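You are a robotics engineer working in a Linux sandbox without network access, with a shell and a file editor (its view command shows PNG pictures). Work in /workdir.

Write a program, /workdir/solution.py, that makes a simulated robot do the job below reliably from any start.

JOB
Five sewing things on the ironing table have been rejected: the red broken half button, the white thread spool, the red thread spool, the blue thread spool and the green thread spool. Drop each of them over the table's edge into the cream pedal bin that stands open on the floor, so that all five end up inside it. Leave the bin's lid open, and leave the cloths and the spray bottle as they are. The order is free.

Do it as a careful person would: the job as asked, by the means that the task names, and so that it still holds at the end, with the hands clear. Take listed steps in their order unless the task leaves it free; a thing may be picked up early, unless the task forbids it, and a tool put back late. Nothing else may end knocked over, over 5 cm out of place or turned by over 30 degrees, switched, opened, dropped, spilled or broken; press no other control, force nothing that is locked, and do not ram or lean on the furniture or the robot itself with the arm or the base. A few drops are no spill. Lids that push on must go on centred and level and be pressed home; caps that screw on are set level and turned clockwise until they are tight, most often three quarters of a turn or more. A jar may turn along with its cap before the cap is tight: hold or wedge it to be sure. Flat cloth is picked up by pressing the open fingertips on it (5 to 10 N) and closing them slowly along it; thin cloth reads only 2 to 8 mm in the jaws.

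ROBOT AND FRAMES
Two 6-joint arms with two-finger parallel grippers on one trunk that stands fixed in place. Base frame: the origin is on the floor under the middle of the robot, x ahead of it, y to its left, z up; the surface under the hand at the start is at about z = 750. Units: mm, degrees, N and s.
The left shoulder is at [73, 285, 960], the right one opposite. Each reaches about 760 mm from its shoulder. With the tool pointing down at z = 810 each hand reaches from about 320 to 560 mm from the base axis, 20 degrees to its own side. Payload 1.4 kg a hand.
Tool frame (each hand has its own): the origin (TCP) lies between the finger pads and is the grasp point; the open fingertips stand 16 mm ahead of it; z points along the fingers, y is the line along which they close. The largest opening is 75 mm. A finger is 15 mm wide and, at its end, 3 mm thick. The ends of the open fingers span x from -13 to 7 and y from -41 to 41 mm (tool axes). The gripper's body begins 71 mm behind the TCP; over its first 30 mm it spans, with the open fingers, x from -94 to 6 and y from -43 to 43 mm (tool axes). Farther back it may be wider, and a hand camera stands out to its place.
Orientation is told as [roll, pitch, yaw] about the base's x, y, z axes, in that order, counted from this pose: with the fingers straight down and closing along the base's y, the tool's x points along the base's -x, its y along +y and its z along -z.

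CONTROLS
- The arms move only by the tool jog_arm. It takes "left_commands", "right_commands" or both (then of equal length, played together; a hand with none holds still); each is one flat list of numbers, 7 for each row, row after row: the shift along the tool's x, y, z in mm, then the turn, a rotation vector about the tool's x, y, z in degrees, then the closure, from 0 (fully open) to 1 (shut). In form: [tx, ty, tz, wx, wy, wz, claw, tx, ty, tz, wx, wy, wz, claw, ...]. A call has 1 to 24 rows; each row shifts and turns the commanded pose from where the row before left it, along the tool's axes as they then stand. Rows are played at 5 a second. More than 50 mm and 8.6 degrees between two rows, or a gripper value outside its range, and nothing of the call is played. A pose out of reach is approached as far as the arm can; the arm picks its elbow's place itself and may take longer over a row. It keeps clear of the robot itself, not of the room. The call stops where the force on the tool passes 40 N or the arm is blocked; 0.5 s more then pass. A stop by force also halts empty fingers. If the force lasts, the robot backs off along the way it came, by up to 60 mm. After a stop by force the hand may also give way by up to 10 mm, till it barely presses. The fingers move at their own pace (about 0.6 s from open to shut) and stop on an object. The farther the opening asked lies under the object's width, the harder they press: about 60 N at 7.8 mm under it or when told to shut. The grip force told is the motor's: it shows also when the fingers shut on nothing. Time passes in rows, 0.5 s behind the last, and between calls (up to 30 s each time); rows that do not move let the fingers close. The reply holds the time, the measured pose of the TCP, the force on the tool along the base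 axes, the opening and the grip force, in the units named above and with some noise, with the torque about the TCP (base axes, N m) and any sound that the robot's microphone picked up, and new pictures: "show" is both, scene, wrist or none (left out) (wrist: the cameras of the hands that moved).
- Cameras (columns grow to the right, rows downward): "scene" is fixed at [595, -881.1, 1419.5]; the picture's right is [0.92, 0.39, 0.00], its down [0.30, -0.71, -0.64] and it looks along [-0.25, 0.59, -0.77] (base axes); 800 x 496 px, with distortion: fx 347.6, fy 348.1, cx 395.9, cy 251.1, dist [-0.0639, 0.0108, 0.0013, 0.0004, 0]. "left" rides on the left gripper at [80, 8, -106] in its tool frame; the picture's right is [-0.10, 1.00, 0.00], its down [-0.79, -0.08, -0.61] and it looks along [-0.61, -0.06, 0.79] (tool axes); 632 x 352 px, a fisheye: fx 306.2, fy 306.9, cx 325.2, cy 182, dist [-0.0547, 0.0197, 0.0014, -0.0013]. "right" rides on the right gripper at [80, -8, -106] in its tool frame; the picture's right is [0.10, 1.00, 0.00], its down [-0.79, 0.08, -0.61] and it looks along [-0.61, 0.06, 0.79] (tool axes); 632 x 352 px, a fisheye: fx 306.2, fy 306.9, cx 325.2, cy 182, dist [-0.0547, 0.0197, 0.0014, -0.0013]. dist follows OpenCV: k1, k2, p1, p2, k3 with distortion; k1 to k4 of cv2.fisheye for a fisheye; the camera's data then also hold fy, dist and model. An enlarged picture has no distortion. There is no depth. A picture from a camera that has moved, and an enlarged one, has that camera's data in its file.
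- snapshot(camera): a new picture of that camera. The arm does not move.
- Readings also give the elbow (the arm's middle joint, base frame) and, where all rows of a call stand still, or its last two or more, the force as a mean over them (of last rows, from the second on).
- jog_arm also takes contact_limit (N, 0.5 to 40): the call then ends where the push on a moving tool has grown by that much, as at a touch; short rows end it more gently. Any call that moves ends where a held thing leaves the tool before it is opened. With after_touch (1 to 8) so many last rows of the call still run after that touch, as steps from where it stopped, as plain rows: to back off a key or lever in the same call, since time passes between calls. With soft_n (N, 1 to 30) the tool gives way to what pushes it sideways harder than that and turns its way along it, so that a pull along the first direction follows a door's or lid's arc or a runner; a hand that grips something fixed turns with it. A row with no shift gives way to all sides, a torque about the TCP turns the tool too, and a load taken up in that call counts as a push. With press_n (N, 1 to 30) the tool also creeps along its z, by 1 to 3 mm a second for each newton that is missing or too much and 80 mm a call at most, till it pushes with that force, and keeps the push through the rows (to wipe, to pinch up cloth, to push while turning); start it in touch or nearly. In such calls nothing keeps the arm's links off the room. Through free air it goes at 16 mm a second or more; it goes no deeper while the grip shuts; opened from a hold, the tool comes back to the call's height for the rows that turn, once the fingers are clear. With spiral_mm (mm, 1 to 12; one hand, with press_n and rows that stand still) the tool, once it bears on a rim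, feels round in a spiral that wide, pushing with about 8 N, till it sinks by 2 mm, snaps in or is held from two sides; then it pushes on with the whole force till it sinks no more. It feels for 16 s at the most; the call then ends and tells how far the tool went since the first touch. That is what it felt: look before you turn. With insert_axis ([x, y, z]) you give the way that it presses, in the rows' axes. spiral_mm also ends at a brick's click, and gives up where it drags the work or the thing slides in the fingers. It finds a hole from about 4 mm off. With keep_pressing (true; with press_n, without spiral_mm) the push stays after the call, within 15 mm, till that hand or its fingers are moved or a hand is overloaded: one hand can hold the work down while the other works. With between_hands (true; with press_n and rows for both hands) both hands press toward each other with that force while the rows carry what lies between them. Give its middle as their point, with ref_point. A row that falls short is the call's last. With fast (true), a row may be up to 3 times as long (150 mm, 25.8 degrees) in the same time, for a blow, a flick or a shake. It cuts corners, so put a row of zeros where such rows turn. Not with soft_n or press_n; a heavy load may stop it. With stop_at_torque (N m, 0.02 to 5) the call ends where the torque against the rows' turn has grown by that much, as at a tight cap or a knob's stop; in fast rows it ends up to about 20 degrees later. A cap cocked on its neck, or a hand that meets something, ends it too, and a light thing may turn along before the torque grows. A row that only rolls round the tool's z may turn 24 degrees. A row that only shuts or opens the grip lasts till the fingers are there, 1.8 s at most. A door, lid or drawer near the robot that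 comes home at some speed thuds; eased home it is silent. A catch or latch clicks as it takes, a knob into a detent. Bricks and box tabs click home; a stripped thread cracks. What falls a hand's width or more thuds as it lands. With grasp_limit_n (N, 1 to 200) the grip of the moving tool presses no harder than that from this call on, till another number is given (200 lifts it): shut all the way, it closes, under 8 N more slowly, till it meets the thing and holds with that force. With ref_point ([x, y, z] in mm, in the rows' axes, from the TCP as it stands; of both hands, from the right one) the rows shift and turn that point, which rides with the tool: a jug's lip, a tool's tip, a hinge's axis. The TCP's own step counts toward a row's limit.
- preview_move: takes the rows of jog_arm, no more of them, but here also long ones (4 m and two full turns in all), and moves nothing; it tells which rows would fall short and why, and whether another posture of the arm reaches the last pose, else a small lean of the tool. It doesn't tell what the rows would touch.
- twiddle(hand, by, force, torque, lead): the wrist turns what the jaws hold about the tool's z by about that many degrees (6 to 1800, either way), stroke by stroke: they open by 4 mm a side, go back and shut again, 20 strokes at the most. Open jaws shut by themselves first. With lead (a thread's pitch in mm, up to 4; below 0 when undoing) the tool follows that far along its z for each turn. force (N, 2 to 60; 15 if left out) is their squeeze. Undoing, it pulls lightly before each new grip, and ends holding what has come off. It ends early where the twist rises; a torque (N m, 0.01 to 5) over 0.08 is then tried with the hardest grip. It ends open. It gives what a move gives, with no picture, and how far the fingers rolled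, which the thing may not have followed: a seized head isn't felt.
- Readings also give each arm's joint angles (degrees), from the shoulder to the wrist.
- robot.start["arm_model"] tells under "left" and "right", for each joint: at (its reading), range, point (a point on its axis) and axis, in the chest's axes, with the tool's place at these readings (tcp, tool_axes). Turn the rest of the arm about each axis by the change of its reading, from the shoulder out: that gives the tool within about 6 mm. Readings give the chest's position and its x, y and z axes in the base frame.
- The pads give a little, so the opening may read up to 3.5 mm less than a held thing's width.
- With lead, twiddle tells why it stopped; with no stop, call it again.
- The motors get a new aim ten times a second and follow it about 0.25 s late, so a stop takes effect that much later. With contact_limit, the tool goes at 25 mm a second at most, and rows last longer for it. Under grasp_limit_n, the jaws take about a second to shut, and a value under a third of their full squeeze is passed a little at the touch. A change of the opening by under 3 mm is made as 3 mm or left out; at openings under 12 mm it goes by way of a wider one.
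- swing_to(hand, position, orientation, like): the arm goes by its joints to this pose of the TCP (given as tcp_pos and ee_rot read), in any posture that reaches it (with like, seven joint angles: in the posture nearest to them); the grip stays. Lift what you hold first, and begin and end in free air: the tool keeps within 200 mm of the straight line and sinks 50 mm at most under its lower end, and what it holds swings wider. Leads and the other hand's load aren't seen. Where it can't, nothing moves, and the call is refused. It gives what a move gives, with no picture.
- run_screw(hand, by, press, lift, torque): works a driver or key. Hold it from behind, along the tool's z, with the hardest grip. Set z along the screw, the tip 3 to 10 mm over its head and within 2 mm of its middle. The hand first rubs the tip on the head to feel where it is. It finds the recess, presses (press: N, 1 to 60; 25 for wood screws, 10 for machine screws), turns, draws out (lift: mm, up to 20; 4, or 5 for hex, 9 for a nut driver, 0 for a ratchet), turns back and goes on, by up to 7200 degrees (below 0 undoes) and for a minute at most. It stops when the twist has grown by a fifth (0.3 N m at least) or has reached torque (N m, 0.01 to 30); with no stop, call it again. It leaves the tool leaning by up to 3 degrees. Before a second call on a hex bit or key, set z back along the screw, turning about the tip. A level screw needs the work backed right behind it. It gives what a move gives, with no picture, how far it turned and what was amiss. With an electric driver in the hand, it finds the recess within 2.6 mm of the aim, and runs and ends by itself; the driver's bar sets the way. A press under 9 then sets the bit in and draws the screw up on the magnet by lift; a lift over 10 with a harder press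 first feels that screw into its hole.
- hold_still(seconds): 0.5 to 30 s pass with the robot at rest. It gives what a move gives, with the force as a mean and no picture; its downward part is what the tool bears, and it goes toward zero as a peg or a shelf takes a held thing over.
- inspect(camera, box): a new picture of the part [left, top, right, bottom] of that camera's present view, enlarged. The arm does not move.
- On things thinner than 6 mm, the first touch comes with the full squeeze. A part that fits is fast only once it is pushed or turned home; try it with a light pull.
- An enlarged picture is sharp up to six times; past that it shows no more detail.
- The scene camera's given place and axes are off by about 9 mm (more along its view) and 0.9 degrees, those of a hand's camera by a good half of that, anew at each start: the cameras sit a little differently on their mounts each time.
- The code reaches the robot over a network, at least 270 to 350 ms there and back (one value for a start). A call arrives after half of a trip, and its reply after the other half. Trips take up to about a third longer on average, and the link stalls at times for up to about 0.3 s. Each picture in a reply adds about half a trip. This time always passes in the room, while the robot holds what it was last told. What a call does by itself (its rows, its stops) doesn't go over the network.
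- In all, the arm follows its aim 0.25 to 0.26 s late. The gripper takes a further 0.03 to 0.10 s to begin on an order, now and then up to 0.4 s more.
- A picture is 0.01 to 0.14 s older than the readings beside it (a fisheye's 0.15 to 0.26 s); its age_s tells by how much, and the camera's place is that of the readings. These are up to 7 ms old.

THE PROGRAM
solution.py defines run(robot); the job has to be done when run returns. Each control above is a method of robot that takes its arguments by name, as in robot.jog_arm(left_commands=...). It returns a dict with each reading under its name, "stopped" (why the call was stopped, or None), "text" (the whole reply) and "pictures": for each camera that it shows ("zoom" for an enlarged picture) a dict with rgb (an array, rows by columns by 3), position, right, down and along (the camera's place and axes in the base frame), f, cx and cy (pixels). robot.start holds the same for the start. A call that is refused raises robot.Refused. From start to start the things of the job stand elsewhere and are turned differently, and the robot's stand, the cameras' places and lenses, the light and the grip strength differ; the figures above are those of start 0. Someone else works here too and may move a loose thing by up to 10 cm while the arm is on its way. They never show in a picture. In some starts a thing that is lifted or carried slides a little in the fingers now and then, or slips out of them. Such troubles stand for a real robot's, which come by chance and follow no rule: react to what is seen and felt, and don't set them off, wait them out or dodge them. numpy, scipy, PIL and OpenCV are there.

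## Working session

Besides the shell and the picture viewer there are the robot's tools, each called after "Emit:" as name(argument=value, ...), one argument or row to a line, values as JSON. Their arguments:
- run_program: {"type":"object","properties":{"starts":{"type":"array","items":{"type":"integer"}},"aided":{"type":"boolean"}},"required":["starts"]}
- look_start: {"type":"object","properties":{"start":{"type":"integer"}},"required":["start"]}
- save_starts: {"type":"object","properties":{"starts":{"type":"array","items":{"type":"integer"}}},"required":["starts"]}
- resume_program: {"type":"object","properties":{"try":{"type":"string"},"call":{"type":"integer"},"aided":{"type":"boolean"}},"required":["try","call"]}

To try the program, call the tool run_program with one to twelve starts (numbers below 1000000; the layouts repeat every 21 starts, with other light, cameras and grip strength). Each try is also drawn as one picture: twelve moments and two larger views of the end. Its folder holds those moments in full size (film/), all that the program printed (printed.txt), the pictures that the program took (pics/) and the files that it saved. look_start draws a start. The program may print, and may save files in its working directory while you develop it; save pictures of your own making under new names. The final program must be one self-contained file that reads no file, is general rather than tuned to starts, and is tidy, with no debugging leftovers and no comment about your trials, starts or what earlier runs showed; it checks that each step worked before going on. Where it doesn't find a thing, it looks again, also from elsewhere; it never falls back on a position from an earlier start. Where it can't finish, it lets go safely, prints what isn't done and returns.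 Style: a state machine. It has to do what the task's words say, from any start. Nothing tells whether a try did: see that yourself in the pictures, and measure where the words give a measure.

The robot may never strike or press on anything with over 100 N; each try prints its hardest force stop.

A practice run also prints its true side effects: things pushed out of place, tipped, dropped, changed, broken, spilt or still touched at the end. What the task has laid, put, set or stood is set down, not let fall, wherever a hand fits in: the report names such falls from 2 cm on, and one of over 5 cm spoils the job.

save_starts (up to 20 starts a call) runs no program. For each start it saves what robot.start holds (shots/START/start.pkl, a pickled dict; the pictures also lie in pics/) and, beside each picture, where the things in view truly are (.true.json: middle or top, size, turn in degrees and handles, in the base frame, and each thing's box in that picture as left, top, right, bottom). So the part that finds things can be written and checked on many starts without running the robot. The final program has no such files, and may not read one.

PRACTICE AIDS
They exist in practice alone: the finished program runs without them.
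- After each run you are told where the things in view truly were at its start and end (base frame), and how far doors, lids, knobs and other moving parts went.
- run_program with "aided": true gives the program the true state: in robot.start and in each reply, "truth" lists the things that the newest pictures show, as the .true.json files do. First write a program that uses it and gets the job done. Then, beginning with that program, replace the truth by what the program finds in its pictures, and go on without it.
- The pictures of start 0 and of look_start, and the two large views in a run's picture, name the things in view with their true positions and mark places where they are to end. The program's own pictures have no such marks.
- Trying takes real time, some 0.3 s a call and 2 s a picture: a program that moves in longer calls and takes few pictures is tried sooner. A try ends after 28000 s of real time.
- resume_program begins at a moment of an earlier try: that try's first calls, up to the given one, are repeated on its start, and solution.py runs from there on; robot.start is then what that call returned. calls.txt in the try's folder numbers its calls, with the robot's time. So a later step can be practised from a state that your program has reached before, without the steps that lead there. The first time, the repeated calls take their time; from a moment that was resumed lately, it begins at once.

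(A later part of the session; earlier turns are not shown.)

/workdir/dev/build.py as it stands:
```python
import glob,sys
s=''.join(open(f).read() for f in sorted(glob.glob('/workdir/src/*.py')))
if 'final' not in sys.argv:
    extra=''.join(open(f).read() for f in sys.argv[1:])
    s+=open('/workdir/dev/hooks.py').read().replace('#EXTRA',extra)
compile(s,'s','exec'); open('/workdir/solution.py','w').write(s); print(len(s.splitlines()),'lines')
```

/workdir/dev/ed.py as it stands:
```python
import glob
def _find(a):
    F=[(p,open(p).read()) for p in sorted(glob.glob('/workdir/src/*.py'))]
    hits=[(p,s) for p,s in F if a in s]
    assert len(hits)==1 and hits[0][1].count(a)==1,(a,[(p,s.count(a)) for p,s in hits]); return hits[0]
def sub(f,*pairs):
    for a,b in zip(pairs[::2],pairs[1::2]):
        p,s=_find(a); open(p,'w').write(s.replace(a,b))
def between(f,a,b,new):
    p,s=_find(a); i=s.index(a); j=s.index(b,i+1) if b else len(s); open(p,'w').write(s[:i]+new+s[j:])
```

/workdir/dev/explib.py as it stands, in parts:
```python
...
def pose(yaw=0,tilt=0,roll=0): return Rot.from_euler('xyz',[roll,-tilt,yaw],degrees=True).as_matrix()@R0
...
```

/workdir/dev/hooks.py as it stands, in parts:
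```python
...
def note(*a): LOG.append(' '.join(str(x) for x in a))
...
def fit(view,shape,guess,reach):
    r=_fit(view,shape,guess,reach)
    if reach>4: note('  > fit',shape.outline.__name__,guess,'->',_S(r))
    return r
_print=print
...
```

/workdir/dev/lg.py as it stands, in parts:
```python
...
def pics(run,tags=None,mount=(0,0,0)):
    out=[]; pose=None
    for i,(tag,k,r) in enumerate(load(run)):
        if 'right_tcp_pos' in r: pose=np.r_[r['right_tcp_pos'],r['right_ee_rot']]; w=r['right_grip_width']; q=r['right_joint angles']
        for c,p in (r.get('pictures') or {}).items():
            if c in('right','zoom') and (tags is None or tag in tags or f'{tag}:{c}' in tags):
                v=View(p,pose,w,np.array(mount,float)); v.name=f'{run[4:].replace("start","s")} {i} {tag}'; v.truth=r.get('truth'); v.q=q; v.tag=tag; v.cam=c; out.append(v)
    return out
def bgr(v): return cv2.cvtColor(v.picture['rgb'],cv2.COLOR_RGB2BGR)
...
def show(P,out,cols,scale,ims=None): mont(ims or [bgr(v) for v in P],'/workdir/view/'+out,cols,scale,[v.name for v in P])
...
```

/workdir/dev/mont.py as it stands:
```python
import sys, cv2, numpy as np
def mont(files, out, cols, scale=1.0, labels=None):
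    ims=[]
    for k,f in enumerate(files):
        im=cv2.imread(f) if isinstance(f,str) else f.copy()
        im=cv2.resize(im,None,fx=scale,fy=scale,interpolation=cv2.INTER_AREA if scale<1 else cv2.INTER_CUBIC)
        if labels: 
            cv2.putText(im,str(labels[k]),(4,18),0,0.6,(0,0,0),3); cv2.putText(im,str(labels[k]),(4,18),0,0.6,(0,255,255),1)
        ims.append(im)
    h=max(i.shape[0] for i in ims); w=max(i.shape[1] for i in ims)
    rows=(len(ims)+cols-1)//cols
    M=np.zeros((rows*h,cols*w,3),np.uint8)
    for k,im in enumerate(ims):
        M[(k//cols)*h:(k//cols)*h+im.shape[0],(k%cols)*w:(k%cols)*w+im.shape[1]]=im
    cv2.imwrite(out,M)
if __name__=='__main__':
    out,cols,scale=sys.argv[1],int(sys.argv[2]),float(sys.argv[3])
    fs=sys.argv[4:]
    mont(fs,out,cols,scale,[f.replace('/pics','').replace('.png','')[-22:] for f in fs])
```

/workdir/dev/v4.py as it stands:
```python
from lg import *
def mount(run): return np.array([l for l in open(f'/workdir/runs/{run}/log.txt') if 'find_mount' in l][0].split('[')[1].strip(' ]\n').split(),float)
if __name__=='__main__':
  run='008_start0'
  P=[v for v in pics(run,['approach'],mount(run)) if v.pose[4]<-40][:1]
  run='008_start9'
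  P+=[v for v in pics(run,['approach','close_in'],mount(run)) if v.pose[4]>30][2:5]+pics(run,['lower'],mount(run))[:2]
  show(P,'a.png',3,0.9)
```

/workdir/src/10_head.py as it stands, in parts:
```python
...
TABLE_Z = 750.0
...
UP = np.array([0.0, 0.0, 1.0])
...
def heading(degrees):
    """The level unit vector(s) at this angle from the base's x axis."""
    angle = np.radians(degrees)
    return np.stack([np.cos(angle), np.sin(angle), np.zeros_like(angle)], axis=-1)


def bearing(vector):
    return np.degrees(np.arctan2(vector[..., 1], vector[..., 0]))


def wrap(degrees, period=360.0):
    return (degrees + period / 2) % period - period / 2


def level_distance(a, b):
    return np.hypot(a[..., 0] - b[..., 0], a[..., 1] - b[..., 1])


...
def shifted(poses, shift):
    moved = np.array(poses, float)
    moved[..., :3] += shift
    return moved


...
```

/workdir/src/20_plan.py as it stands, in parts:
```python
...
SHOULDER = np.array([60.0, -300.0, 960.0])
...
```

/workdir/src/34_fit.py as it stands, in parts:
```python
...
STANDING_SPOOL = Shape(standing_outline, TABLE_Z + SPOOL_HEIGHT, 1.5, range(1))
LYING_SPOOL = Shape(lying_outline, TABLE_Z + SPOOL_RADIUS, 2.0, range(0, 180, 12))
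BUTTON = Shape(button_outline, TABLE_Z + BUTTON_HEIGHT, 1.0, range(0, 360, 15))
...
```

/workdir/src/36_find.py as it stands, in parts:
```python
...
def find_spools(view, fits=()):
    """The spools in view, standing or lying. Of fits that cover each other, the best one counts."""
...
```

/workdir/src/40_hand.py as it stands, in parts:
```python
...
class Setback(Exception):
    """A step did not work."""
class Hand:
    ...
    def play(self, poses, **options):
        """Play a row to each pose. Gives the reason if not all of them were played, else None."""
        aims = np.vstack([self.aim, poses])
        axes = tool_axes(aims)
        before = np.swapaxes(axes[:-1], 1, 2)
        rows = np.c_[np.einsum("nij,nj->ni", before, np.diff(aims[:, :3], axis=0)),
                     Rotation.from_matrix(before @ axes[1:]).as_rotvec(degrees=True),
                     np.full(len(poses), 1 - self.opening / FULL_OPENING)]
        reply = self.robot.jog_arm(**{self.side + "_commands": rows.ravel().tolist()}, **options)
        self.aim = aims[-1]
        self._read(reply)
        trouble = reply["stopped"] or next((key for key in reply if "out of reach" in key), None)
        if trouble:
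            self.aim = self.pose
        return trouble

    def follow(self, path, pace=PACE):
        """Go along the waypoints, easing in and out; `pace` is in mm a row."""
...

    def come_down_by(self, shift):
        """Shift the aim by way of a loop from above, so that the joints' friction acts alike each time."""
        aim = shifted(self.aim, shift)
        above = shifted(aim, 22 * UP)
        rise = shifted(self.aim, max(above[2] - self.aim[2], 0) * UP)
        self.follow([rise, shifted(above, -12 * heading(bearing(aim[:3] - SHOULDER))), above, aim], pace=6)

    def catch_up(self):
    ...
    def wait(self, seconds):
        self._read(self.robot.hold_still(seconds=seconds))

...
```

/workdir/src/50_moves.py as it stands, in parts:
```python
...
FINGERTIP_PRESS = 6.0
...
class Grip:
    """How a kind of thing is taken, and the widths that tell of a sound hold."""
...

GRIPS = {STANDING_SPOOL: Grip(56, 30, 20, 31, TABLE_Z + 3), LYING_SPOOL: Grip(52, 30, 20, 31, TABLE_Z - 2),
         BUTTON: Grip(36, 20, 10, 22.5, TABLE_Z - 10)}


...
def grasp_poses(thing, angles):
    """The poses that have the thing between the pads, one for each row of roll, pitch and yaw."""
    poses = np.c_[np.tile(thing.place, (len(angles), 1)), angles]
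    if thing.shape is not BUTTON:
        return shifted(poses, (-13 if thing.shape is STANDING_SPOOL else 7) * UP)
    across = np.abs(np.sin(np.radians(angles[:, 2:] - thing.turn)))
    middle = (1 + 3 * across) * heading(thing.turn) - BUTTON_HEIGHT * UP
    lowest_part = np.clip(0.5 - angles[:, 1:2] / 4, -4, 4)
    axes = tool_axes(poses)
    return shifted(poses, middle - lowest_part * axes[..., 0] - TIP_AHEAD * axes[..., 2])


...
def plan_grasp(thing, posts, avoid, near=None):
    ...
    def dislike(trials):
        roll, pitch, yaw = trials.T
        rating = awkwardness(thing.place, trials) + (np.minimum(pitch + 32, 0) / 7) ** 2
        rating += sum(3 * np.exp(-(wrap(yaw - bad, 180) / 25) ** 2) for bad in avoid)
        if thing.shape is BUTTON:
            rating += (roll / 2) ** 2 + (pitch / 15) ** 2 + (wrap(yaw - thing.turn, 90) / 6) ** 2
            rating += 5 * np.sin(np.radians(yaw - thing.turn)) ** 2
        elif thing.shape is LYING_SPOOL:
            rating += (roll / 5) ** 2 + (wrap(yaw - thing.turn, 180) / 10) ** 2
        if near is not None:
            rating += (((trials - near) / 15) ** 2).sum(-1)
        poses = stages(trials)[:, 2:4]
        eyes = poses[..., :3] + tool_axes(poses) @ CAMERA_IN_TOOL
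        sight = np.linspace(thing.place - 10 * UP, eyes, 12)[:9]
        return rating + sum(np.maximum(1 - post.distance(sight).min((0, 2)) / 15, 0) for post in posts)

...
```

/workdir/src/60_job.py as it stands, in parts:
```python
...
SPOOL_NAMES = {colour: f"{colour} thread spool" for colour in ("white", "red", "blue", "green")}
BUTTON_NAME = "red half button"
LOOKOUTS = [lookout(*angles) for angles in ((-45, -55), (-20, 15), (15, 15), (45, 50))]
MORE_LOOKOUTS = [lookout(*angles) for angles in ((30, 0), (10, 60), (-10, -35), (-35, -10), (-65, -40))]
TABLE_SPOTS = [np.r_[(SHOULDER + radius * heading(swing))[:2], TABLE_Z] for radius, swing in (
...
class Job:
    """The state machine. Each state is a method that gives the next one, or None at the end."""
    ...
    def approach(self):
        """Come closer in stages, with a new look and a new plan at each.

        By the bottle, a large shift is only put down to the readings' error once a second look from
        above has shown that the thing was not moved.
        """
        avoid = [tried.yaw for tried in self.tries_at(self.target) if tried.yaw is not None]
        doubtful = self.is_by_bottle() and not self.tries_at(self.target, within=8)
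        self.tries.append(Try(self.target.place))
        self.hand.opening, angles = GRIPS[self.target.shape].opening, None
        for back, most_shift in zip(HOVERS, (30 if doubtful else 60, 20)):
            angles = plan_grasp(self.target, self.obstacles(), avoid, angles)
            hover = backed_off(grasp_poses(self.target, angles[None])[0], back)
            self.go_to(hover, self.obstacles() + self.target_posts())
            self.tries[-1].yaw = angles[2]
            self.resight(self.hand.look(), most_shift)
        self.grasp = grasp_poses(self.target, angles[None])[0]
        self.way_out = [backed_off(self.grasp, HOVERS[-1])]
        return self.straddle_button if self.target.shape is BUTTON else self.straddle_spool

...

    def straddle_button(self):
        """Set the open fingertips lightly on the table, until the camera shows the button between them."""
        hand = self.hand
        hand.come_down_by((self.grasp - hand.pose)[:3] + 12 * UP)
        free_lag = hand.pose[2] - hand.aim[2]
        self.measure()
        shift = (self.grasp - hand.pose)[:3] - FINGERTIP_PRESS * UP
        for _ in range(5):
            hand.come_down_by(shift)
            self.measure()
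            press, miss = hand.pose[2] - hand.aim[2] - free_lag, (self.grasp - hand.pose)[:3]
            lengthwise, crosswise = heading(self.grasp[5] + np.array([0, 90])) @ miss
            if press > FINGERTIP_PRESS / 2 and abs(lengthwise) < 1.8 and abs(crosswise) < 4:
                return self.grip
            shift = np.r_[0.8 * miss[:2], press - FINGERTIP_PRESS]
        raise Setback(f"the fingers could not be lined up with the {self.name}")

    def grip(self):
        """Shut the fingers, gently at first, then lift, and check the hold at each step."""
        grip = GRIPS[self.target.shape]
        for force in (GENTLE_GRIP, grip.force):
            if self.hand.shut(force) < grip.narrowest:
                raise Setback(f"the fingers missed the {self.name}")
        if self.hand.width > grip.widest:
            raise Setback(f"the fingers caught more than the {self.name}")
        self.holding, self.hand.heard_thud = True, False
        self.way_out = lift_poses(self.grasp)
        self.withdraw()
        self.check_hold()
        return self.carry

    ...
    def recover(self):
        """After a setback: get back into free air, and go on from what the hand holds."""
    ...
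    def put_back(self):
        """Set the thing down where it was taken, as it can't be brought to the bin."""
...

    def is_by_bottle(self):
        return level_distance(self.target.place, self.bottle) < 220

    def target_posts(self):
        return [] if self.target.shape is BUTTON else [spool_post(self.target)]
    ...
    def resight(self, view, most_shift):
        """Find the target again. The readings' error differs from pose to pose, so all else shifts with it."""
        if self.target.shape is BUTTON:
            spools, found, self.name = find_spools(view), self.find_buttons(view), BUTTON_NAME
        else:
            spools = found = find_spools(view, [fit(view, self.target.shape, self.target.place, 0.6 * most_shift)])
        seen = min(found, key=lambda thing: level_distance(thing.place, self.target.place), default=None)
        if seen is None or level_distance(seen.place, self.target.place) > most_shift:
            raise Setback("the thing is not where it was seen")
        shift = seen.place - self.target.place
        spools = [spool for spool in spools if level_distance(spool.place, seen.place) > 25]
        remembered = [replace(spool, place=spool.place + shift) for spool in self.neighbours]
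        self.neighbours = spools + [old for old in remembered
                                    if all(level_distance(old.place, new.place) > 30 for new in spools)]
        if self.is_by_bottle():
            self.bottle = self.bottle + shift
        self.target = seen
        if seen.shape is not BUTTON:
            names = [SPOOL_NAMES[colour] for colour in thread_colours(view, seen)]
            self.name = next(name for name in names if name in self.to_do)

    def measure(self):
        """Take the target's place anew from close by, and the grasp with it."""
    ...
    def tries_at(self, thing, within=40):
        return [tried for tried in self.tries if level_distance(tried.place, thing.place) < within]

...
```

View /workdir/view/a.png

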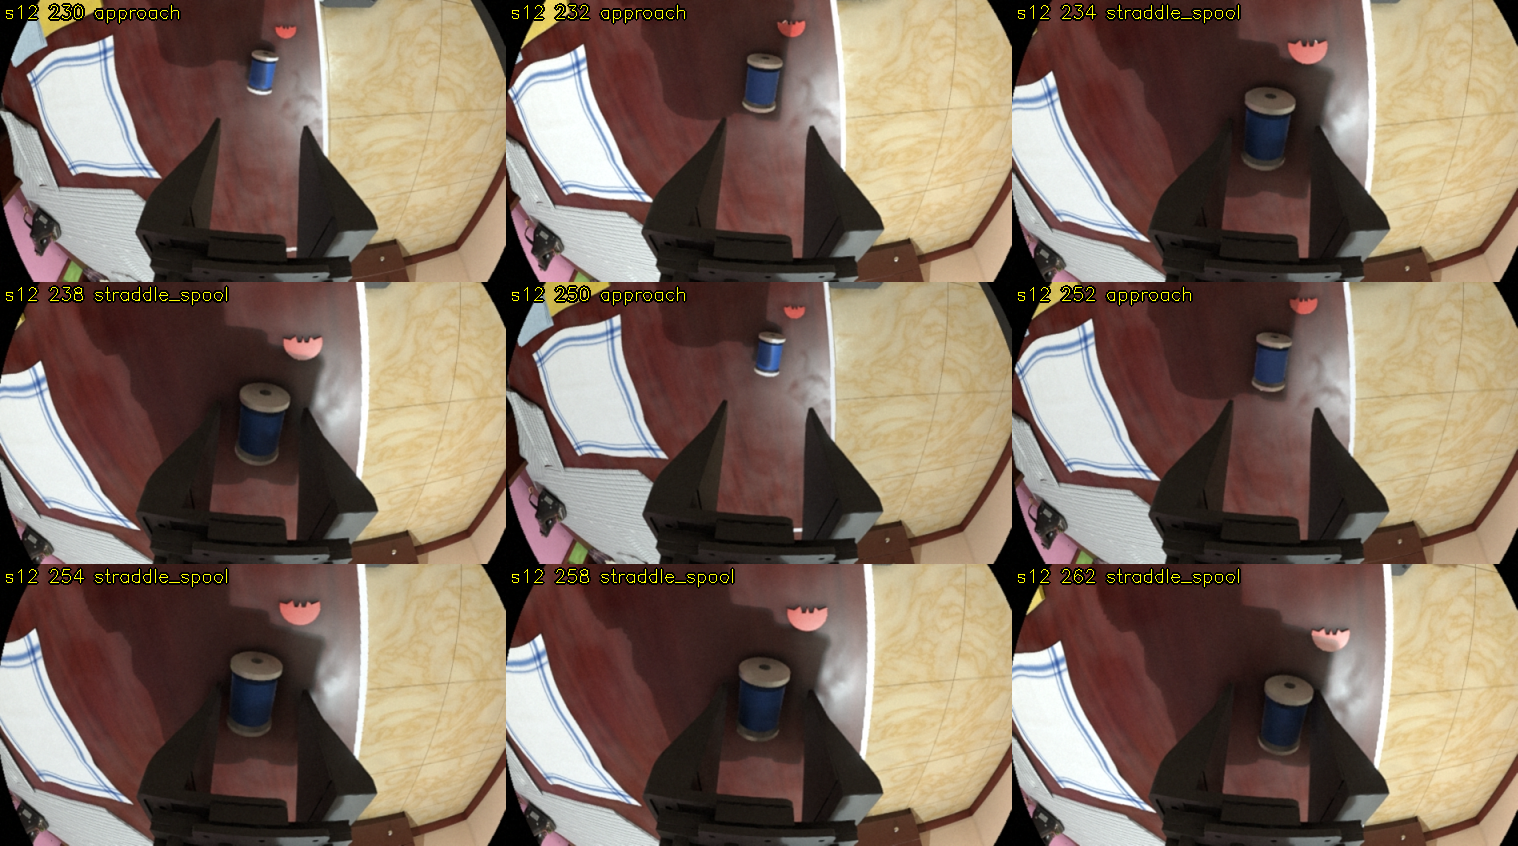

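```bash
cd /workdir/dev; cat > edit.py <<'EOF'
from ed import *
sub('','(-13 if thing.shape is STANDING_SPOOL else 7)','(-13 if thing.shape is STANDING_SPOOL else 9)',
'''GRIPS = {STANDING_SPOOL: Grip(56, 30, 20, 31, TABLE_Z + 3), LYING_SPOOL: Grip(52, 30, 20, 31, TABLE_Z - 2),
         BUTTON''','''GRIPS = {STANDING_SPOOL: Grip(56, 30, 20, 31, TABLE_Z + 3),
         LYING_SPOOL: Grip(52, 30, 12, 31, TABLE_Z - 2),
         BUTTON''',
'''        rating += sum(3 * np.exp(-(wrap(yaw - bad, 180) / 25) ** 2) for bad in avoid)
''','''        rating += sum(1.9 * np.exp(-(wrap(yaw - bad, period) / 25) ** 2)
                      for bad in avoid for period in (180, 360))
''',
'''        if trouble:
            self.aim = self.pose
''','''        if trouble:
            self.wait(1.0)
            self.aim = self.pose
''',
'''        doubtful = self.is_by_bottle() and not self.tries_at(self.target, within=8)
''','''        confirmed = self.tries_at(self.target, within=8)
        leeway = np.clip(level_distance(self.target.place, self.bottle) - BY_BOTTLE, 60 if confirmed else 30, 100)
''','(30 if doubtful else 60, 20)','(leeway, 20)',
'''    def is_by_bottle(self):
        return level_distance(self.target.place, self.bottle) < 220

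''','',
'        if self.is_by_bottle():\n','        if level_distance(self.target.place, self.bottle) < BY_BOTTLE:\n',
'BUTTON_NAME = "red half button"\n','BUTTON_NAME = "red half button"\nBY_BOTTLE = 220.0\n',
'''            spools = found = find_spools(view, [fit(view, self.target.shape, self.target.place, 0.6 * most_shift)])
''','''            spools = found = find_spools(view, [fit(view, self.target.shape, self.target.place, 18)])
''')
between('','    def straddle_button(self):','    def grip(self):','''    def straddle_button(self):
        """Set the open fingertips lightly on the table, until the camera shows the button between them.

        Once nearly right they come down closer together: so both stand on the table even by its edge,
        and they have little way to close, on which they would drag the hand.
        """
        hand, roomy = self.hand, GRIPS[BUTTON].opening
        snug = 22 + 7.5 * abs(heading(self.grasp[5] - self.target.turn)[0])
        hand.come_down_by((self.grasp - hand.pose)[:3] + 12 * UP)
        free_lag = hand.pose[2] - hand.aim[2]
        self.measure()
        shift = (self.grasp - hand.pose)[:3] - FINGERTIP_PRESS * UP
        for _ in range(8):
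            hand.come_down_by(shift)
            self.measure()
            press, miss = hand.pose[2] - hand.aim[2] - free_lag, (self.grasp - hand.pose)[:3]
            lengthwise, crosswise = np.abs(heading(self.grasp[5] + np.array([0, 90])) @ miss)
            if hand.opening == snug and press > FINGERTIP_PRESS / 2 and lengthwise < 2 and crosswise < 2.5:
                return self.grip
            hand.opening = snug if max(lengthwise, crosswise) < 4.5 else roomy
            shift = np.r_[0.8 * miss[:2], press - FINGERTIP_PRESS]
        raise Setback(f"the fingers could not be lined up with the {self.name}")

''')
sub('','''    def come_down_by(self, shift):
        """Shift the aim by way of a loop from above, so that the joints' friction acts alike each time."""
        aim = shifted(self.aim, shift)
        above = shifted(aim, 22 * UP)
        rise = shifted(self.aim, max(above[2] - self.aim[2], 0) * UP)
        self.follow([rise, shifted(above, -12 * heading(bearing(aim[:3] - SHOULDER))), above, aim], pace=6)
''','''    def come_down_by(self, shift, opening):
        """Shift the aim by way of a loop from above, so that the joints' friction acts alike each time."""
        aim = shifted(self.aim, shift)
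        above = shifted(aim, 22 * UP)
        if above[2] > self.aim[2]:
            self.follow([shifted(self.aim, (above[2] - self.aim[2]) * UP)], pace=6)
        self.opening = opening
        self.follow([shifted(above, -12 * heading(bearing(aim[:3] - SHOULDER))), above, aim], pace=6)
''','''        hand, roomy = self.hand, GRIPS[BUTTON].opening
''','''        hand = self.hand
        opening = roomy = GRIPS[BUTTON].opening
''','hand.come_down_by((self.grasp - hand.pose)[:3] + 12 * UP)','hand.come_down_by((self.grasp - hand.pose)[:3] + 12 * UP, opening)',
'hand.come_down_by(shift)','hand.come_down_by(shift, opening)','if hand.opening == snug and','if opening == snug and','hand.opening = snug if','opening = snug if')
EOF
python edit.py; cat > ex_button.py <<'EOF'
_pg=plan_grasp; NARROW=False
def plan_grasp(thing,posts,avoid,near=None):
    return _pg(thing,posts,[thing.turn,thing.turn+180]*2 if NARROW and thing.shape is BUTTON else avoid,near)
_run=Job.run
_search=Job.search
def search(self):
    global NARROW
    if self.to_do==[BUTTON_NAME] and not hasattr(self,'res'):
        self.res=[]
        for k in range(6):
            NARROW=k%2==1; self.tries=[]; n=len(self.robot.log); state=lambda:_search(self)
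            try:
                while state.__name__ not in('carry','finish'): state=state()
                r=state.__name__
            except Setback as e:
                note('SETBACK',e); r=str(e)[:28]; self.recover()
            self.res.append(f'{"WN"[k%2]} {r} w{self.hand.width} {len(self.robot.log)-n}')
            if self.holding:
                self.grasp[5]-=15*(k%2)*np.sign(self.grasp[5]-bearing(self.grasp[:3]-SHOULDER)); self.put_back()
            if r=='finish': break
        _print(self.res); NARROW=False; self.tries=[]
    return _search(self)
Job.search=search
EOF
python build.py ex_button.py
```

```text
1364 lines
```

Emit:
run_program(
  starts=[12,7,13,17],
)

```text
start 12: the program ran to its end; ended at 816 s after 422 calls; force stops 0; side effects: none; picture: runs/012_start12/film.png
truly, at the start (base frame, mm): thread spool middle [374.0, -139.0, 771.0], turned 126.0 degrees; pedal bin middle [233.0, -643.0, 172.0], turned -23.0 degrees; thread spool middle [351.0, -295.0, 771.0], turned -30.0 degrees; thread spool middle [401.0, -46.0, 771.0], turned -143.0 degrees; thread spool middle [320.0, -58.0, 771.0], turned -100.0 degrees; broken half button middle [350.0, -15.0, 752.0], turned -52.0 degrees; water spray bottle trigger middle [375.0, -467.0, 930.0], turned to -0.0 degrees (shut 0.0, open 20.0); water spray bottle middle [354.0, -445.0, 862.0], turned 135.0 degrees; yellow duster middle [434.0, -363.0, 753.0], its own corners [[438.0, -263.0, 753.0], [339.0, -358.0, 754.0], [430.0, -460.0, 753.0], [529.0, -365.0, 755.0]], 100% lying open; blue tray cloth middle [525.0, -474.0, 752.0], its own corners [[544.0, -359.0, 751.0], [535.0, -368.0, 752.0], [542.0, -368.0, 753.0], [548.0, -372.0, 753.0]], 26% lying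 open
truly, at the end (base frame, mm): thread spool middle [299.0, -709.0, 38.0], turned 47.0 degrees; pedal bin middle [233.0, -643.0, 172.0], turned -23.0 degrees; thread spool middle [295.0, -664.0, 38.0], turned -109.0 degrees; thread spool middle [332.0, -664.0, 45.0], turned 22.0 degrees; thread spool middle [281.0, -624.0, 38.0], turned 108.0 degrees; broken half button middle [251.0, -646.0, 26.0], turned -128.0 degrees; water spray bottle trigger middle [375.0, -467.0, 930.0], turned to -0.0 degrees (shut 0.0, open 20.0); water spray bottle middle [354.0, -445.0, 862.0], turned 135.0 degrees; yellow duster middle [434.0, -363.0, 753.0], its own corners [[438.0, -263.0, 753.0], [339.0, -358.0, 754.0], [430.0, -460.0, 753.0], [529.0, -365.0, 755.0]], 100% lying open; blue tray cloth middle [525.0, -474.0, 752.0], its own corners [[544.0, -359.0, 751.0], [535.0, -368.0, 752.0], [542.0, -368.0, 753.0], [548.0, -372.0, 753.0]], 26% lying open
truly, parts that move: water spray bottle trigger turns from 0 (shut) to 20 (open) degrees: -0 at the start, -0 to -0 on the way, -0 at the end; pedal bin lid turns from 0 (shut) to 94 (open) degrees: 94 at the start, 94 to 94 on the way, 94 at the end; pedal turns from 0 (shut) to 6 (open) degrees: -0 at the start, -0 to -0 on the way, -0 at the end
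approach: the thing is not where it was seen
['W carry w20.8 28', 'N carry w13.4 29', 'W carry w20.9 33', 'N carry w13.4 33', 'W carry w21.1 37', 'N the fingers could not be lin w36.3 50']
All five things are in the bin.
t 816.3 calls 423

start 7: the program ran to its end; ended at 695 s after 344 calls; force stops 0; side effects: none; picture: runs/012_start7/film.png
truly, at the start (base frame, mm): thread spool middle [317.0, -337.0, 771.0], turned 63.0 degrees; pedal bin middle [277.0, -669.0, 172.0], turned 58.0 degrees; thread spool middle [341.0, -262.0, 771.0], turned 74.0 degrees; thread spool middle [305.0, -156.0, 771.0], turned -75.0 degrees; thread spool middle [327.0, -391.0, 771.0], turned -133.0 degrees; broken half button middle [329.0, -94.0, 752.0], turned 45.0 degrees; water spray bottle trigger middle [411.0, -503.0, 930.0], turned to -0.0 degrees (shut 0.0, open 20.0); water spray bottle middle [389.0, -481.0, 862.0], turned 135.0 degrees; yellow duster middle [470.0, -399.0, 753.0], its own corners [[473.0, -298.0, 753.0], [374.0, -393.0, 754.0], [465.0, -496.0, 753.0], [565.0, -401.0, 755.0]], 100% lying open; blue tray cloth middle [560.0, -509.0, 752.0], its own corners [[579.0, -394.0, 751.0], [571.0, -403.0, 752.0], [578.0, -403.0, 753.0], [583.0, -407.0, 753.0]], 26% lying open
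truly, at the end (base frame, mm): thread spool middle [328.0, -681.0, 38.0], turned 60.0 degrees; pedal bin middle [277.0, -669.0, 172.0], turned 58.0 degrees; thread spool middle [354.0, -661.0, 45.0], turned 45.0 degrees; thread spool middle [270.0, -762.0, 38.0], turned -176.0 degrees; thread spool middle [282.0, -687.0, 45.0], turned 56.0 degrees; broken half button middle [275.0, -655.0, 26.0], turned -48.0 degrees; water spray bottle trigger middle [411.0, -503.0, 930.0], turned to -0.0 degrees (shut 0.0, open 20.0); water spray bottle middle [389.0, -481.0, 862.0], turned 135.0 degrees; yellow duster middle [470.0, -399.0, 753.0], its own corners [[473.0, -298.0, 753.0], [374.0, -393.0, 754.0], [465.0, -496.0, 753.0], [565.0, -401.0, 755.0]], 100% lying open; blue tray cloth middle [560.0, -509.0, 752.0], its own corners [[579.0, -394.0, 751.0], [571.0, -403.0, 752.0], [578.0, -403.0, 753.0], [583.0, -407.0, 753.0]], 26% lying open
truly, parts that move: water spray bottle trigger turns from 0 (shut) to 20 (open) degrees: -0 at the start, -0 to -0 on the way, -0 at the end; pedal bin lid turns from 0 (shut) to 94 (open) degrees: 94 at the start, 94 to 94 on the way, 94 at the end; pedal turns from 0 (shut) to 6 (open) degrees: -0 at the start, -0 to -0 on the way, -0 at the end
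['W the red half button is not b w36.0 24', 'N carry w13.9 30', 'W carry w20.8 30', 'N carry w13.5 30', 'W carry w20.8 30', 'N carry w13.5 30']
All five things are in the bin.
t 695.0 calls 345

start 13: the program ran to its end; ended at 691 s after 352 calls; force stops 0; side effects: none; picture: runs/012_start13/film.png
truly, at the start (base frame, mm): thread spool middle [430.0, -218.0, 771.0], turned 153.0 degrees; pedal bin middle [310.0, -554.0, 172.0], turned 134.0 degrees; thread spool middle [429.0, -147.0, 771.0], turned 58.0 degrees; thread spool middle [469.0, 6.0, 771.0], turned 176.0 degrees; thread spool middle [351.0, -181.0, 771.0], turned 159.0 degrees; broken half button middle [421.0, -82.0, 752.0], turned 1.0 degrees; water spray bottle trigger middle [446.0, -396.0, 930.0], turned to -0.0 degrees (shut 0.0, open 20.0); water spray bottle middle [424.0, -375.0, 862.0], turned 135.0 degrees; yellow duster middle [505.0, -293.0, 753.0], its own corners [[509.0, -192.0, 753.0], [409.0, -287.0, 754.0], [500.0, -390.0, 753.0], [600.0, -295.0, 755.0]], 100% lying open; blue tray cloth middle [596.0, -403.0, 752.0], its own corners [[615.0, -288.0, 751.0], [606.0, -297.0, 752.0], [613.0, -297.0, 753.0], [619.0, -301.0, 753.0]], 26% lying open
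truly, at the end (base frame, mm): thread spool middle [375.0, -557.0, 38.0], turned -146.0 degrees; pedal bin middle [310.0, -554.0, 172.0], turned 134.0 degrees; thread spool middle [385.0, -623.0, 45.0], turned 135.0 degrees; thread spool middle [281.0, -477.0, 38.0], turned 16.0 degrees; thread spool middle [389.0, -590.0, 45.0], turned 74.0 degrees; broken half button middle [307.0, -567.0, 26.0], turned -144.0 degrees; water spray bottle trigger middle [446.0, -396.0, 930.0], turned to -0.0 degrees (shut 0.0, open 20.0); water spray bottle middle [424.0, -375.0, 862.0], turned 135.0 degrees; yellow duster middle [505.0, -293.0, 753.0], its own corners [[509.0, -192.0, 753.0], [409.0, -287.0, 754.0], [500.0, -390.0, 753.0], [600.0, -295.0, 755.0]], 100% lying open
truly, parts that move: water spray bottle trigger turns from 0 (shut) to 20 (open) degrees: -0 at the start, -0 to -0 on the way, -0 at the end; pedal bin lid turns from 0 (shut) to 94 (open) degrees: 94 at the start, 94 to 94 on the way, 94 at the end; pedal turns from 0 (shut) to 6 (open) degrees: -0 at the start, -0 to -0 on the way, -0 at the end
['W carry w20.8 25', 'N carry w13.5 25', 'W the fingers could not be lin w36.0 46', 'N carry w13.5 25', 'W carry w20.8 25', 'N carry w13.5 25']
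All five things are in the bin.
t 690.9 calls 353

start 17: the program ran to its end; ended at 1471 s after 830 calls; force stops 0; side effects: none; picture: runs/012_start17/film.png
truly, at the start (base frame, mm): thread spool middle [402.0, -244.0, 771.0], turned 157.0 degrees; pedal bin middle [300.0, -585.0, 172.0], turned -96.0 degrees; thread spool middle [455.0, -27.0, 771.0], turned 48.0 degrees; thread spool middle [579.0, -36.0, 771.0], turned -59.0 degrees; thread spool middle [315.0, -126.0, 771.0], turned -14.0 degrees; broken half button middle [417.0, 35.0, 752.0], turned -142.0 degrees; water spray bottle trigger middle [411.0, -432.0, 930.0], turned to -0.0 degrees (shut 0.0, open 20.0); water spray bottle middle [389.0, -410.0, 862.0], turned 135.0 degrees; yellow duster middle [470.0, -328.0, 753.0], its own corners [[473.0, -227.0, 753.0], [374.0, -322.0, 754.0], [465.0, -425.0, 753.0], [565.0, -330.0, 755.0]], 100% lying open; blue tray cloth middle [560.0, -438.0, 752.0], its own corners [[579.0, -324.0, 751.0], [571.0, -332.0, 752.0], [578.0, -333.0, 753.0], [583.0, -337.0, 753.0]], 26% lying open
truly, at the end (base frame, mm): thread spool middle [304.0, -645.0, 38.0], turned 99.0 degrees; pedal bin middle [300.0, -586.0, 172.0], turned -96.0 degrees; thread spool middle [353.0, -661.0, 45.0], turned 145.0 degrees; thread spool middle [290.0, -569.0, 45.0], turned -179.0 degrees; thread spool middle [301.0, -680.0, 38.0], turned -95.0 degrees; broken half button middle [312.0, -581.0, 26.0], turned -99.0 degrees; water spray bottle trigger middle [411.0, -432.0, 930.0], turned to -0.0 degrees (shut 0.0, open 20.0); water spray bottle middle [389.0, -410.0, 862.0], turned 135.0 degrees; yellow duster middle [470.0, -328.0, 753.0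], its own corners [[473.0, -227.0, 753.0], [374.0, -322.0, 754.0], [465.0, -425.0, 753.0], [565.0, -330.0, 755.0]], 100% lying open; blue tray cloth middle [560.0, -438.0, 752.0], its own corners [[579.0, -324.0, 751.0], [571.0, -332.0, 752.0], [578.0, -333.0, 753.0], [583.0, -337.0, 753.0]], 26% lying open
truly, parts that move: water spray bottle trigger turns from 0 (shut) to 20 (open) degrees: -0 at the start, -0 to -0 on the way, -0 at the end; pedal bin lid turns from 0 (shut) to 94 (open) degrees: 94 at the start, 94 to 94 on the way, 94 at the end; pedal turns from 0 (shut) to 6 (open) degrees: -0 at the start, -0 to -0 on the way, -0 at the end
['W the fingers could not be lin w36.0 51', 'N carry w13.3 25', 'W carry w21.1 50', 'N carry w13.3 26', 'W carry w21.1 30', 'N carry w13.6 35']
straddle_button: the fingers could not be lined up with the red half button
release: the red half button was not heard to land
approach: no room for the hand
approach: no room for the hand
approach: the thing is not where it was seen
approach: no room for the hand
Not in the bin: red half button
t 1471.0 calls 831
```

```bash
cd /workdir; grep -v "snapshot\|inspect$" runs/012_start17/log.txt | grep -B14 -A8 "not heard" | cut -c1-170; echo; for s in 12 7 13 17; do echo $s; grep -A3 "STATE release" runs/012_start$s/log.txt | grep "#" | sed 's/\[.*\] F \[.*\] w/w/' | cut -c1-70 | paste -sd' ' | cut -c1-600; done
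```

```text
  > fit rim_outline [ 290. -586.  345.] -> r[ 291.6 -583.   351.2] t-1 s0.60
  > find_rim ('r[ 291.6 -583.   351.2] t-1 s0.60', 0.92)
STATE lower
  > plan_shaft [ 279.5 -580.8  650.     2.4   -2.7  -96.1] [0. 0. 0.]
   #429 t=839.4 [ 283.5 -583.9  654.3    3.2   -2.8  -95.7] F [0.4, 1.9, 3.7] w 21.1  
  > fit rim_outline [ 291.6 -583.   351.2] -> r[ 291.1 -589.2  349.8] t-2 s0.43
  > plan_shaft [ 279.1 -586.3  650.     2.2   -2.6  -96. ] [0. 0. 0.]
   #431 t=842.1 [ 282.1 -585.9  543.8    2.8   -2.4  -95.8] F [-1.8, 4.0, 4.9] w 21.1  
  > fit rim_outline [ 291.1 -589.2  349.8] -> r[ 293.4 -588.7  352.1] t-4 s0.51
  > plan_shaft [ 281.1 -587.2  650.     2.3   -2.9  -96.1] [0. 0. 0.]
   #433 t=844.6 [ 285.1 -591.6  444.     3.    -3.1  -96. ] F [-2.2, 2.5, 5.0] w 21.1  
STATE release
   #434 t=846.2 [ 284.8 -592.   444.1    3.1   -3.2  -96.1] F [0.7, -1.3, -0.4] w 36.0  
   #435 t=849.1 [ 284.7 -591.9  444.     3.1   -3.2  -96.1] F [0.3, -1.3, -0.9] w 36.0  
PRINT release: the red half button was not heard to land
STATE recover
   #436 t=850.2 [ 284.7 -591.9  444.     3.1   -3.2  -96.1] F [1.0, -1.0, -1.1] w 36.0  
   #437 t=854.8 [ 291.1 -578.9  830.2    0.7   15.5  -26.8] F [-5.4, 3.7, -1.2] w 36.0  
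STATE search
   #438 t=860.3 [ 257.4 -365.7 1015.1    0.5   -0.2  -17.7] F [-3.4, 1.0, -3.3] w 75.1  
  > find_bottle [ 378. -399.  908.] 0.63
  > find_spools []
  > button_guesses [[ 388.5 -357.   753. ] [ 655.5  -33.   753. ] [ 739.5  -36.   753. ]]

12
   #52 t=116.5 w 55.8  {'heard': 'thud'}    #53 t=117.8 w 55.8      #77 t=174.6 w 55.6  {'heard': 'thud'}    #78 t=176.0 w 55.6      #106 t=237.9 w 56.0  {'heard': 'thud'}    #107 t=239.2 w 56.0      #134 t=300.2 w 56.4  {'heard': 'thud'}    #135 t=301.6 w 56.4      #419 t=808.2 w 35.9  {'heard': 'thud'}    #420 t=809.6 w 35.9  
7
   #37 t=86.8 w 56.4  {'heard': 'thud'}    #38 t=88.2 w 56.4      #60 t=143.5 w 56.4  {'heard': 'thud'}    #61 t=144.9 w 56.4      #83 t=201.2 w 56.4  {'heard': 'thud'}    #84 t=202.6 w 56.4      #106 t=259.6 w 56.4  {'heard': 'thud'}    #107 t=260.9 w 56.4      #341 t=682.9 w 35.6  {'heard': 'thud'}    #342 t=684.3 w 35.6  
13
   #40 t=87.7 w 55.5  {'heard': 'thud'}    #41 t=88.9 w 55.5      #64 t=142.1 w 55.5  {'heard': 'thud'}    #65 t=143.4 w 55.5      #88 t=197.1 w 55.5  {'heard': 'thud'}    #89 t=198.4 w 55.5      #118 t=260.0 w 56.0  {'heard': 'thud'}    #119 t=261.3 w 56.0      #349 t=683.5 w 36.0  {'heard': 'thud'}    #350 t=684.8 w 36.0  
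17
   #39 t=86.1 w 56.4  {'heard': 'thud'}    #40 t=87.5 w 56.4      #63 t=146.6 w 56.1  {'heard': 'thud'}    #64 t=148.0 w 56.1      #87 t=205.6 w 56.4  {'heard': 'thud, thud'}    #88 t=206.9 w 56.4      #111 t=265.9 w 55.8  {'heard': 'thud'}    #112 t=267.3 w 55.8      #434 t=846.2 w 36.0      #435 t=849.1 w 36.0  
```

```bash
cd /workdir; for s in 17 13 12; do echo == $s; grep -v "snapshot\|inspect$" runs/012_start$s/log.txt | grep -B29 -m1 "SETBACK the fingers could not" | sed 's/fit button_outline .* -> //' | cut -c1-110; done
```

```text
== 17
  > button_guesses [[414.   34.5 753. ] [714.  226.5 753. ] [739.5 202.5 753. ]]
  > b[412.1  39.7 755.8] t310 s0.74
STATE straddle_button
   #128 t=303.0 [414.2  39.8 779.    1.5   1.7 -50.7] F [-0.2, -0.2, 1.2] w 36.0  
  > b[413.3  39.2 756.1] t311 s0.67
   #131 t=305.8 [413.2  38.3 777.9   1.2   1.7 -50.8] F [-4.8, -1.9, 0.6] w 36.0  
   #132 t=308.6 [412.2  37.6 768.2   1.3   1.7 -50.6] F [-4.9, -2.5, 4.1] w 36.0  
  > b[412.8  37.6 755.5] t310 s0.68
   #135 t=312.1 [408.6  34.4 770.4   0.1   1.8 -50.6] F [-1.7, 0.0, -2.1] w 36.0  
   #136 t=315.0 [412.5  35.6 771.1   1.4   1.8 -50.6] F [-1.6, -0.9, 4.7] w 30.9  
  > b[406.3  30.2 755.1] t315 s0.52
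   #139 t=318.6 [410.8  33.7 775.4   0.5   1.8 -50.7] F [-0.3, -0.1, -0.6] w 30.9  
   #140 t=321.7 [410.7  32.  768.4   1.9   1.6 -50.7] F [-1.2, -0.5, 3.2] w 36.0  
  > b[406.2  29.9 755.4] t315 s0.69
   #143 t=325.1 [405.4  27.9 770.3   0.2   1.7 -50.7] F [-1.2, -0.8, -1.2] w 36.0  
   #144 t=328.2 [405.5  27.2 767.8   1.2   1.7 -50.7] F [-3.7, -2.3, 4.9] w 36.0  
  > b[400.6  25.6 755.5] t318 s0.69
   #147 t=331.6 [403.1  25.2 770.    0.4   1.7 -50.7] F [0.8, 0.6, -1.3] w 36.0  
   #148 t=334.6 [403.3  25.3 767.9   1.4   1.7 -50.7] F [-2.1, -2.6, 4.8] w 36.0  
  > b[398.   22.7 754.6] t320 s0.69
   #151 t=338.0 [400.3  22.8 769.7   0.3   1.7 -50.7] F [-3.5, -2.4, -1.2] w 36.0  
   #152 t=341.1 [399.7  22.1 767.7   1.3   1.7 -50.7] F [-1.5, -1.0, 5.4] w 36.0  
  > b[394.3  19.3 754.6] t322 s0.69
   #155 t=344.4 [396.9  19.6 770.    0.3   1.7 -50.7] F [-2.2, -0.4, -1.1] w 36.0  
   #156 t=347.5 [395.8  18.  767.7   1.2   1.7 -50.7] F [-3.5, -1.9, 5.1] w 36.0  
  > b[390.7  15.9 754.8] t325 s0.67
   #159 t=350.9 [392.9  15.8 768.8   0.2   1.8 -50.7] F [-1.3, -0.2, -1.7] w 36.0  
   #160 t=354.0 [394.1  15.4 767.7   1.4   1.7 -50.7] F [-0.7, 0.0, 5.8] w 36.0  
  > b[387.7  13.6 755.1] t328 s0.69
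SETBACK the fingers could not be lined up with the red half button
== 13
  > button_guesses [[ 424.5  -66.   753. ] [ 154.5 -216.   753. ] [ 379.5  -58.5  753. ]]
  > b[425.  -71.  755.1] t107 s0.78
STATE straddle_button
   #188 t=396.4 [426.3 -66.7 782.4  -0.8  -0.5 107.9] F [-3.5, -3.6, 2.0] w 36.0  
  > b[422.6 -71.1 755.2] t107 s0.72
   #191 t=399.0 [425.7 -66.7 781.5  -0.7  -0.4 108. ] F [-0.6, -1.4, 1.6] w 36.0  
   #192 t=402.0 [420.3 -70.9 768.2  -0.3  -0.2 107.9] F [-5.0, -3.7, 5.7] w 35.8  
  > b[415.6 -73.3 754.3] t101 s0.68
   #195 t=405.4 [417.6 -73.  771.3   0.6   0.2 107.9] F [-1.2, -2.1, -1.2] w 36.0  
   #196 t=408.5 [417.4 -70.9 768.2  -0.5  -0.2 107.8] F [-0.1, -0.3, 5.3] w 36.0  
  > b[411.6 -74.  754.3] t100 s0.69
   #199 t=411.8 [413.1 -74.9 770.1   0.8   0.3 107.8] F [0.2, -0.1, -2.1] w 36.0  
   #200 t=414.9 [411.6 -73.8 768.1  -0.4   0.  107.8] F [-1.0, -1.5, 5.3] w 36.0  
  > b[405.8 -75.5 754.7] t97 s0.71
   #203 t=418.2 [408.2 -76.5 770.2   0.6   0.4 107.8] F [0.2, -1.1, -1.2] w 36.0  
   #204 t=421.2 [406.7 -73.4 768.   -0.5   0.  107.8] F [-3.5, -3.7, 6.0] w 35.8  
  > b[402.5 -76.3 754.6] t96 s0.68
   #207 t=424.6 [403.4 -76.  771.    0.6   0.4 107.8] F [0.1, -0.3, -2.5] w 36.0  
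   #208 t=427.6 [403.5 -73.9 767.8  -0.4   0.  107.8] F [-3.8, -2.7, 5.0] w 35.8  
  > b[399.4 -77.  754.2] t94 s0.70
   #211 t=430.9 [400.3 -76.5 770.2   0.5   0.4 107.8] F [-0.8, -1.3, -0.6] w 36.0  
   #212 t=433.9 [399.4 -74.9 769.5  -0.3   0.1 107.8] F [-2.3, -2.7, 6.1] w 30.0  
  > b[393.1 -78.9 753.4] t87 s0.56
   #215 t=437.3 [397.6 -76.7 772.8   0.4   0.4 107.9] F [-1.0, -2.1, -1.6] w 30.0  
   #216 t=440.3 [394.7 -75.5 768.   -0.4   0.1 107.8] F [-0.4, -1.4, 5.6] w 36.0  
  > b[393.2 -78.8 754.7] t90 s0.70
   #219 t=443.6 [391.5 -78.7 770.9   0.7   0.6 107.8] F [-0.5, 0.3, -3.3] w 36.0  
   #220 t=446.4 [393.8 -76.1 769.9  -0.5   0.1 107.8] F [-1.6, -2.6, 6.6] w 30.0  
  > b[387.7 -81.1 753.8] t83 s0.56
SETBACK the fingers could not be lined up with the red half button
== 12
  > find_spools []
  > button_guesses [[339.   16.5 753. ] [174.  -66.  753. ] [187.5 -64.5 753. ]]
  > b[333.9  16.4 756.2] t13 s0.65
STATE straddle_button
   #331 t=658.1 [340.2  21.7 793.1  -0.7  -1.2 102. ] F [-2.5, -3.6, 2.8] w 36.1  
  > b[333.8  14.1 755. ] t12 s0.65
   #334 t=662.6 [334.2  13.3 768.1  -0.2  -0.7 101.9] F [-3.1, -2.4, 5.6] w 36.0  
  > b[334.1  11.2 753.4] t12 s0.63
   #337 t=666.1 [333.9  11.1 772.4   0.4  -0.2 101.9] F [0.3, -0.8, -2.0] w 36.1  
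   #338 t=668.9 [338.5  16.1 768.   -0.5  -1.  101.9] F [-2.2, -0.5, 4.8] w 21.1  
  > b[333.7   9.8 754. ] t12 s0.63
   #341 t=672.4 [335.5  10.1 770.5   0.7   0.  101.8] F [0.1, 0.9, -1.8] w 21.2  
   #342 t=675.4 [336.4  10.4 768.1  -0.3  -0.7 101.8] F [-3.9, -3.2, 5.3] w 36.1  
  > b[332.2   8.6 755. ] t10 s0.60
   #345 t=678.9 [334.2   6.7 771.5   0.5   0.  101.8] F [-2.7, -1.9, -1.5] w 36.1  
   #346 t=681.7 [335.6   9.4 769.9  -0.2  -0.7 102.1] F [-2.9, -2.9, 5.8] w 21.3  
  > b[326.7   8.6 753.2] t12 s0.50
   #349 t=685.1 [334.3   5.9 774.2   0.6   0.  102.1] F [-1.3, 0.2, -1.9] w 21.2  
   #350 t=688.2 [335.1  10.7 768.2  -0.7  -1.  102.1] F [-0.2, 0.2, 4.4] w 36.1  
  > b[326.3   9.  753.8] t12 s0.61
   #353 t=691.7 [331.4   5.  771.3   0.5   0.1 102.1] F [-0.1, -0.1, -1.6] w 36.1  
   #354 t=694.7 [331.5   9.  768.1  -0.6  -0.9 102. ] F [-1.8, -2.3, 5.0] w 36.1  
  > b[325.6   8.9 754.1] t12 s0.60
   #357 t=698.2 [327.9   4.6 771.4   0.5   0.1 102.1] F [-0.2, -0.7, -1.9] w 36.1  
   #358 t=701.0 [329.2   9.3 769.8  -0.3  -0.7 101.9] F [-2.2, -2.6, 5.7] w 21.3  
  > b[318.8   8.8 751.1] t10 s0.48
   #361 t=704.5 [326.6   5.3 773.4   0.6   0.1 101.9] F [-2.0, -2.1, -1.2] w 21.3  
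   #362 t=707.5 [324.6  10.8 768.6  -0.6  -1.  101.9] F [0.6, -0.5, 3.3] w 36.1  
  > b[318.6   6.3 753.4] t11 s0.60
SETBACK the fingers could not be lined up with the red half button
```

```bash
cd /workdir; grep -v "snapshot\|inspect$" runs/012_start17/log.txt | awk '/not heard/,0' | grep -B3 "STATE approach" | grep -v "^--\|STATE" | cut -c1-150; grep -v "snapshot\|inspect$" runs/012_start7/log.txt | grep -B12 -A9 -m1 "SETBACK" | cut -c1-130; cd dev; cat > w6.py <<'EOF'
from lg import *
from v4 import mount
import re
run='012_start17'
T=open(f'../runs/{run}/log.txt').read().split('not heard')[1]
ids=[int(x) for x in re.findall(r'#(\d+) inspect\n.*\nSTATE approach',T)]
P=[p for p in pics(run,None,mount(run))]
Z=[p for p in P if int(p.name.split()[1]) in ids]
ims=[cv2.resize(bgr(p),(352,352)) for p in Z]
L=[p for p in P if p.tag=='lower'][-1]
ims.append(np.clip(bgr(L)[:,140:492].astype(float)*2.5,0,255).astype(np.uint8)); Z.append(L)
show(Z,'a.png',5,0.8,ims)
EOF
python w6.py
```

```text
  > find_spools []
  > button_guesses [[649.5 285.  753. ] [663.  268.5 753. ] [678.  255.  753. ]]
  > fit button_outline [649.5 285.  753. ] -> b[652.8 283.9 752.3] t202 s0.46
  > fit button_outline [ 607.5 -339.   753. ] -> b[ 614.5 -341.7  746.2] t256 s0.28
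  > fit button_outline [663.  274.5 753. ] -> b[666.8 269.3 754.1] t200 s0.40
  > fit button_outline [640.5 291.  753. ] -> b[645.9 297.9 750. ] t204 s0.47
  > fit button_outline [655.5 295.5 753. ] -> b[651.9 309.4 748.5] t77 s0.32
  > fit button_outline [667.5 283.5 753. ] -> b[674.4 284.6 749.7] t12 s0.30
  > fit button_outline [739.5 -97.5 753. ] -> b[ 727.8 -110.2  753.8] t218 s0.45
  > fit button_outline [ 598.5 -327.   753. ] -> b[ 585.1 -318.3  766.8] t4 s0.16
  > fit button_outline [661.5 267.  753. ] -> b[674.8 256.7 755.1] t198 s0.38
  > fit button_outline [633. 291. 753.] -> b[649.5 307.1 745. ] t204 s0.45
   #122 t=293.6 [326.4 -98.3 899.    0.6  -0.2 -43.3] F [0.2, 1.4, 3.4] w 36.0  
  > find_spools []
  > button_guesses [[324.  -96.  753. ] [714.  118.5 753. ] [700.5 132.  753. ]]
  > fit button_outline [324. -96. 753.] -> b[327.8 -99.  754. ] t136 s0.68
  > plan_grasp [ -0.    0.  -44.3]
   #125 t=298.8 [329.5 -96.1 829.6   0.6  -0.2 -43.9] F [-0.1, -0.5, 1.6] w 36.0  
  > find_spools []
  > button_guesses [[ 327.   -94.5  753. ] [ 643.5 -108.   753. ] [ 525.  -235.5  753. ]]
  > fit button_outline [327.  -94.5 753. ] -> b[329.9 -98.3 752.7] t136 s0.74
STATE straddle_button
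   #128 t=305.5 [331.  -97.9 776.7   0.5  -0.2 -44.3] F [0.0, 1.0, 1.8] w 36.0  
  > fit button_outline [329.9 -98.3 752.7] -> b[328.6 -94.  763. ] t103 s0.20
SETBACK the red half button is not between the fingers
STATE recover
   #131 t=308.0 [330.9 -98.  776.6   0.5  -0.2 -44.3] F [-0.1, 0.1, 1.0] w 36.0  
   #132 t=310.2 [326.8 -99.3 818.7  -1.    0.3 -44.1] F [-0.6, -0.7, -1.7] w 36.0  
STATE search
   #133 t=313.6 [ 243.3 -400.1 1014.9   -0.2    0.2  -28.5] F [-0.8, 1.9, -2.6] w 74.9  
  > find_bottle [ 372. -471.  908.] 0.57
  > find_spools []
  > button_guesses [[ 388.5 -432.   753. ] [ 721.5  139.5  753. ] [ 697.5  166.5  753. ]]
  > fit button_outline [ 388.5 -432.   753. ] -> b[ 387.8 -433.5  754.7] t324 s0.20
```

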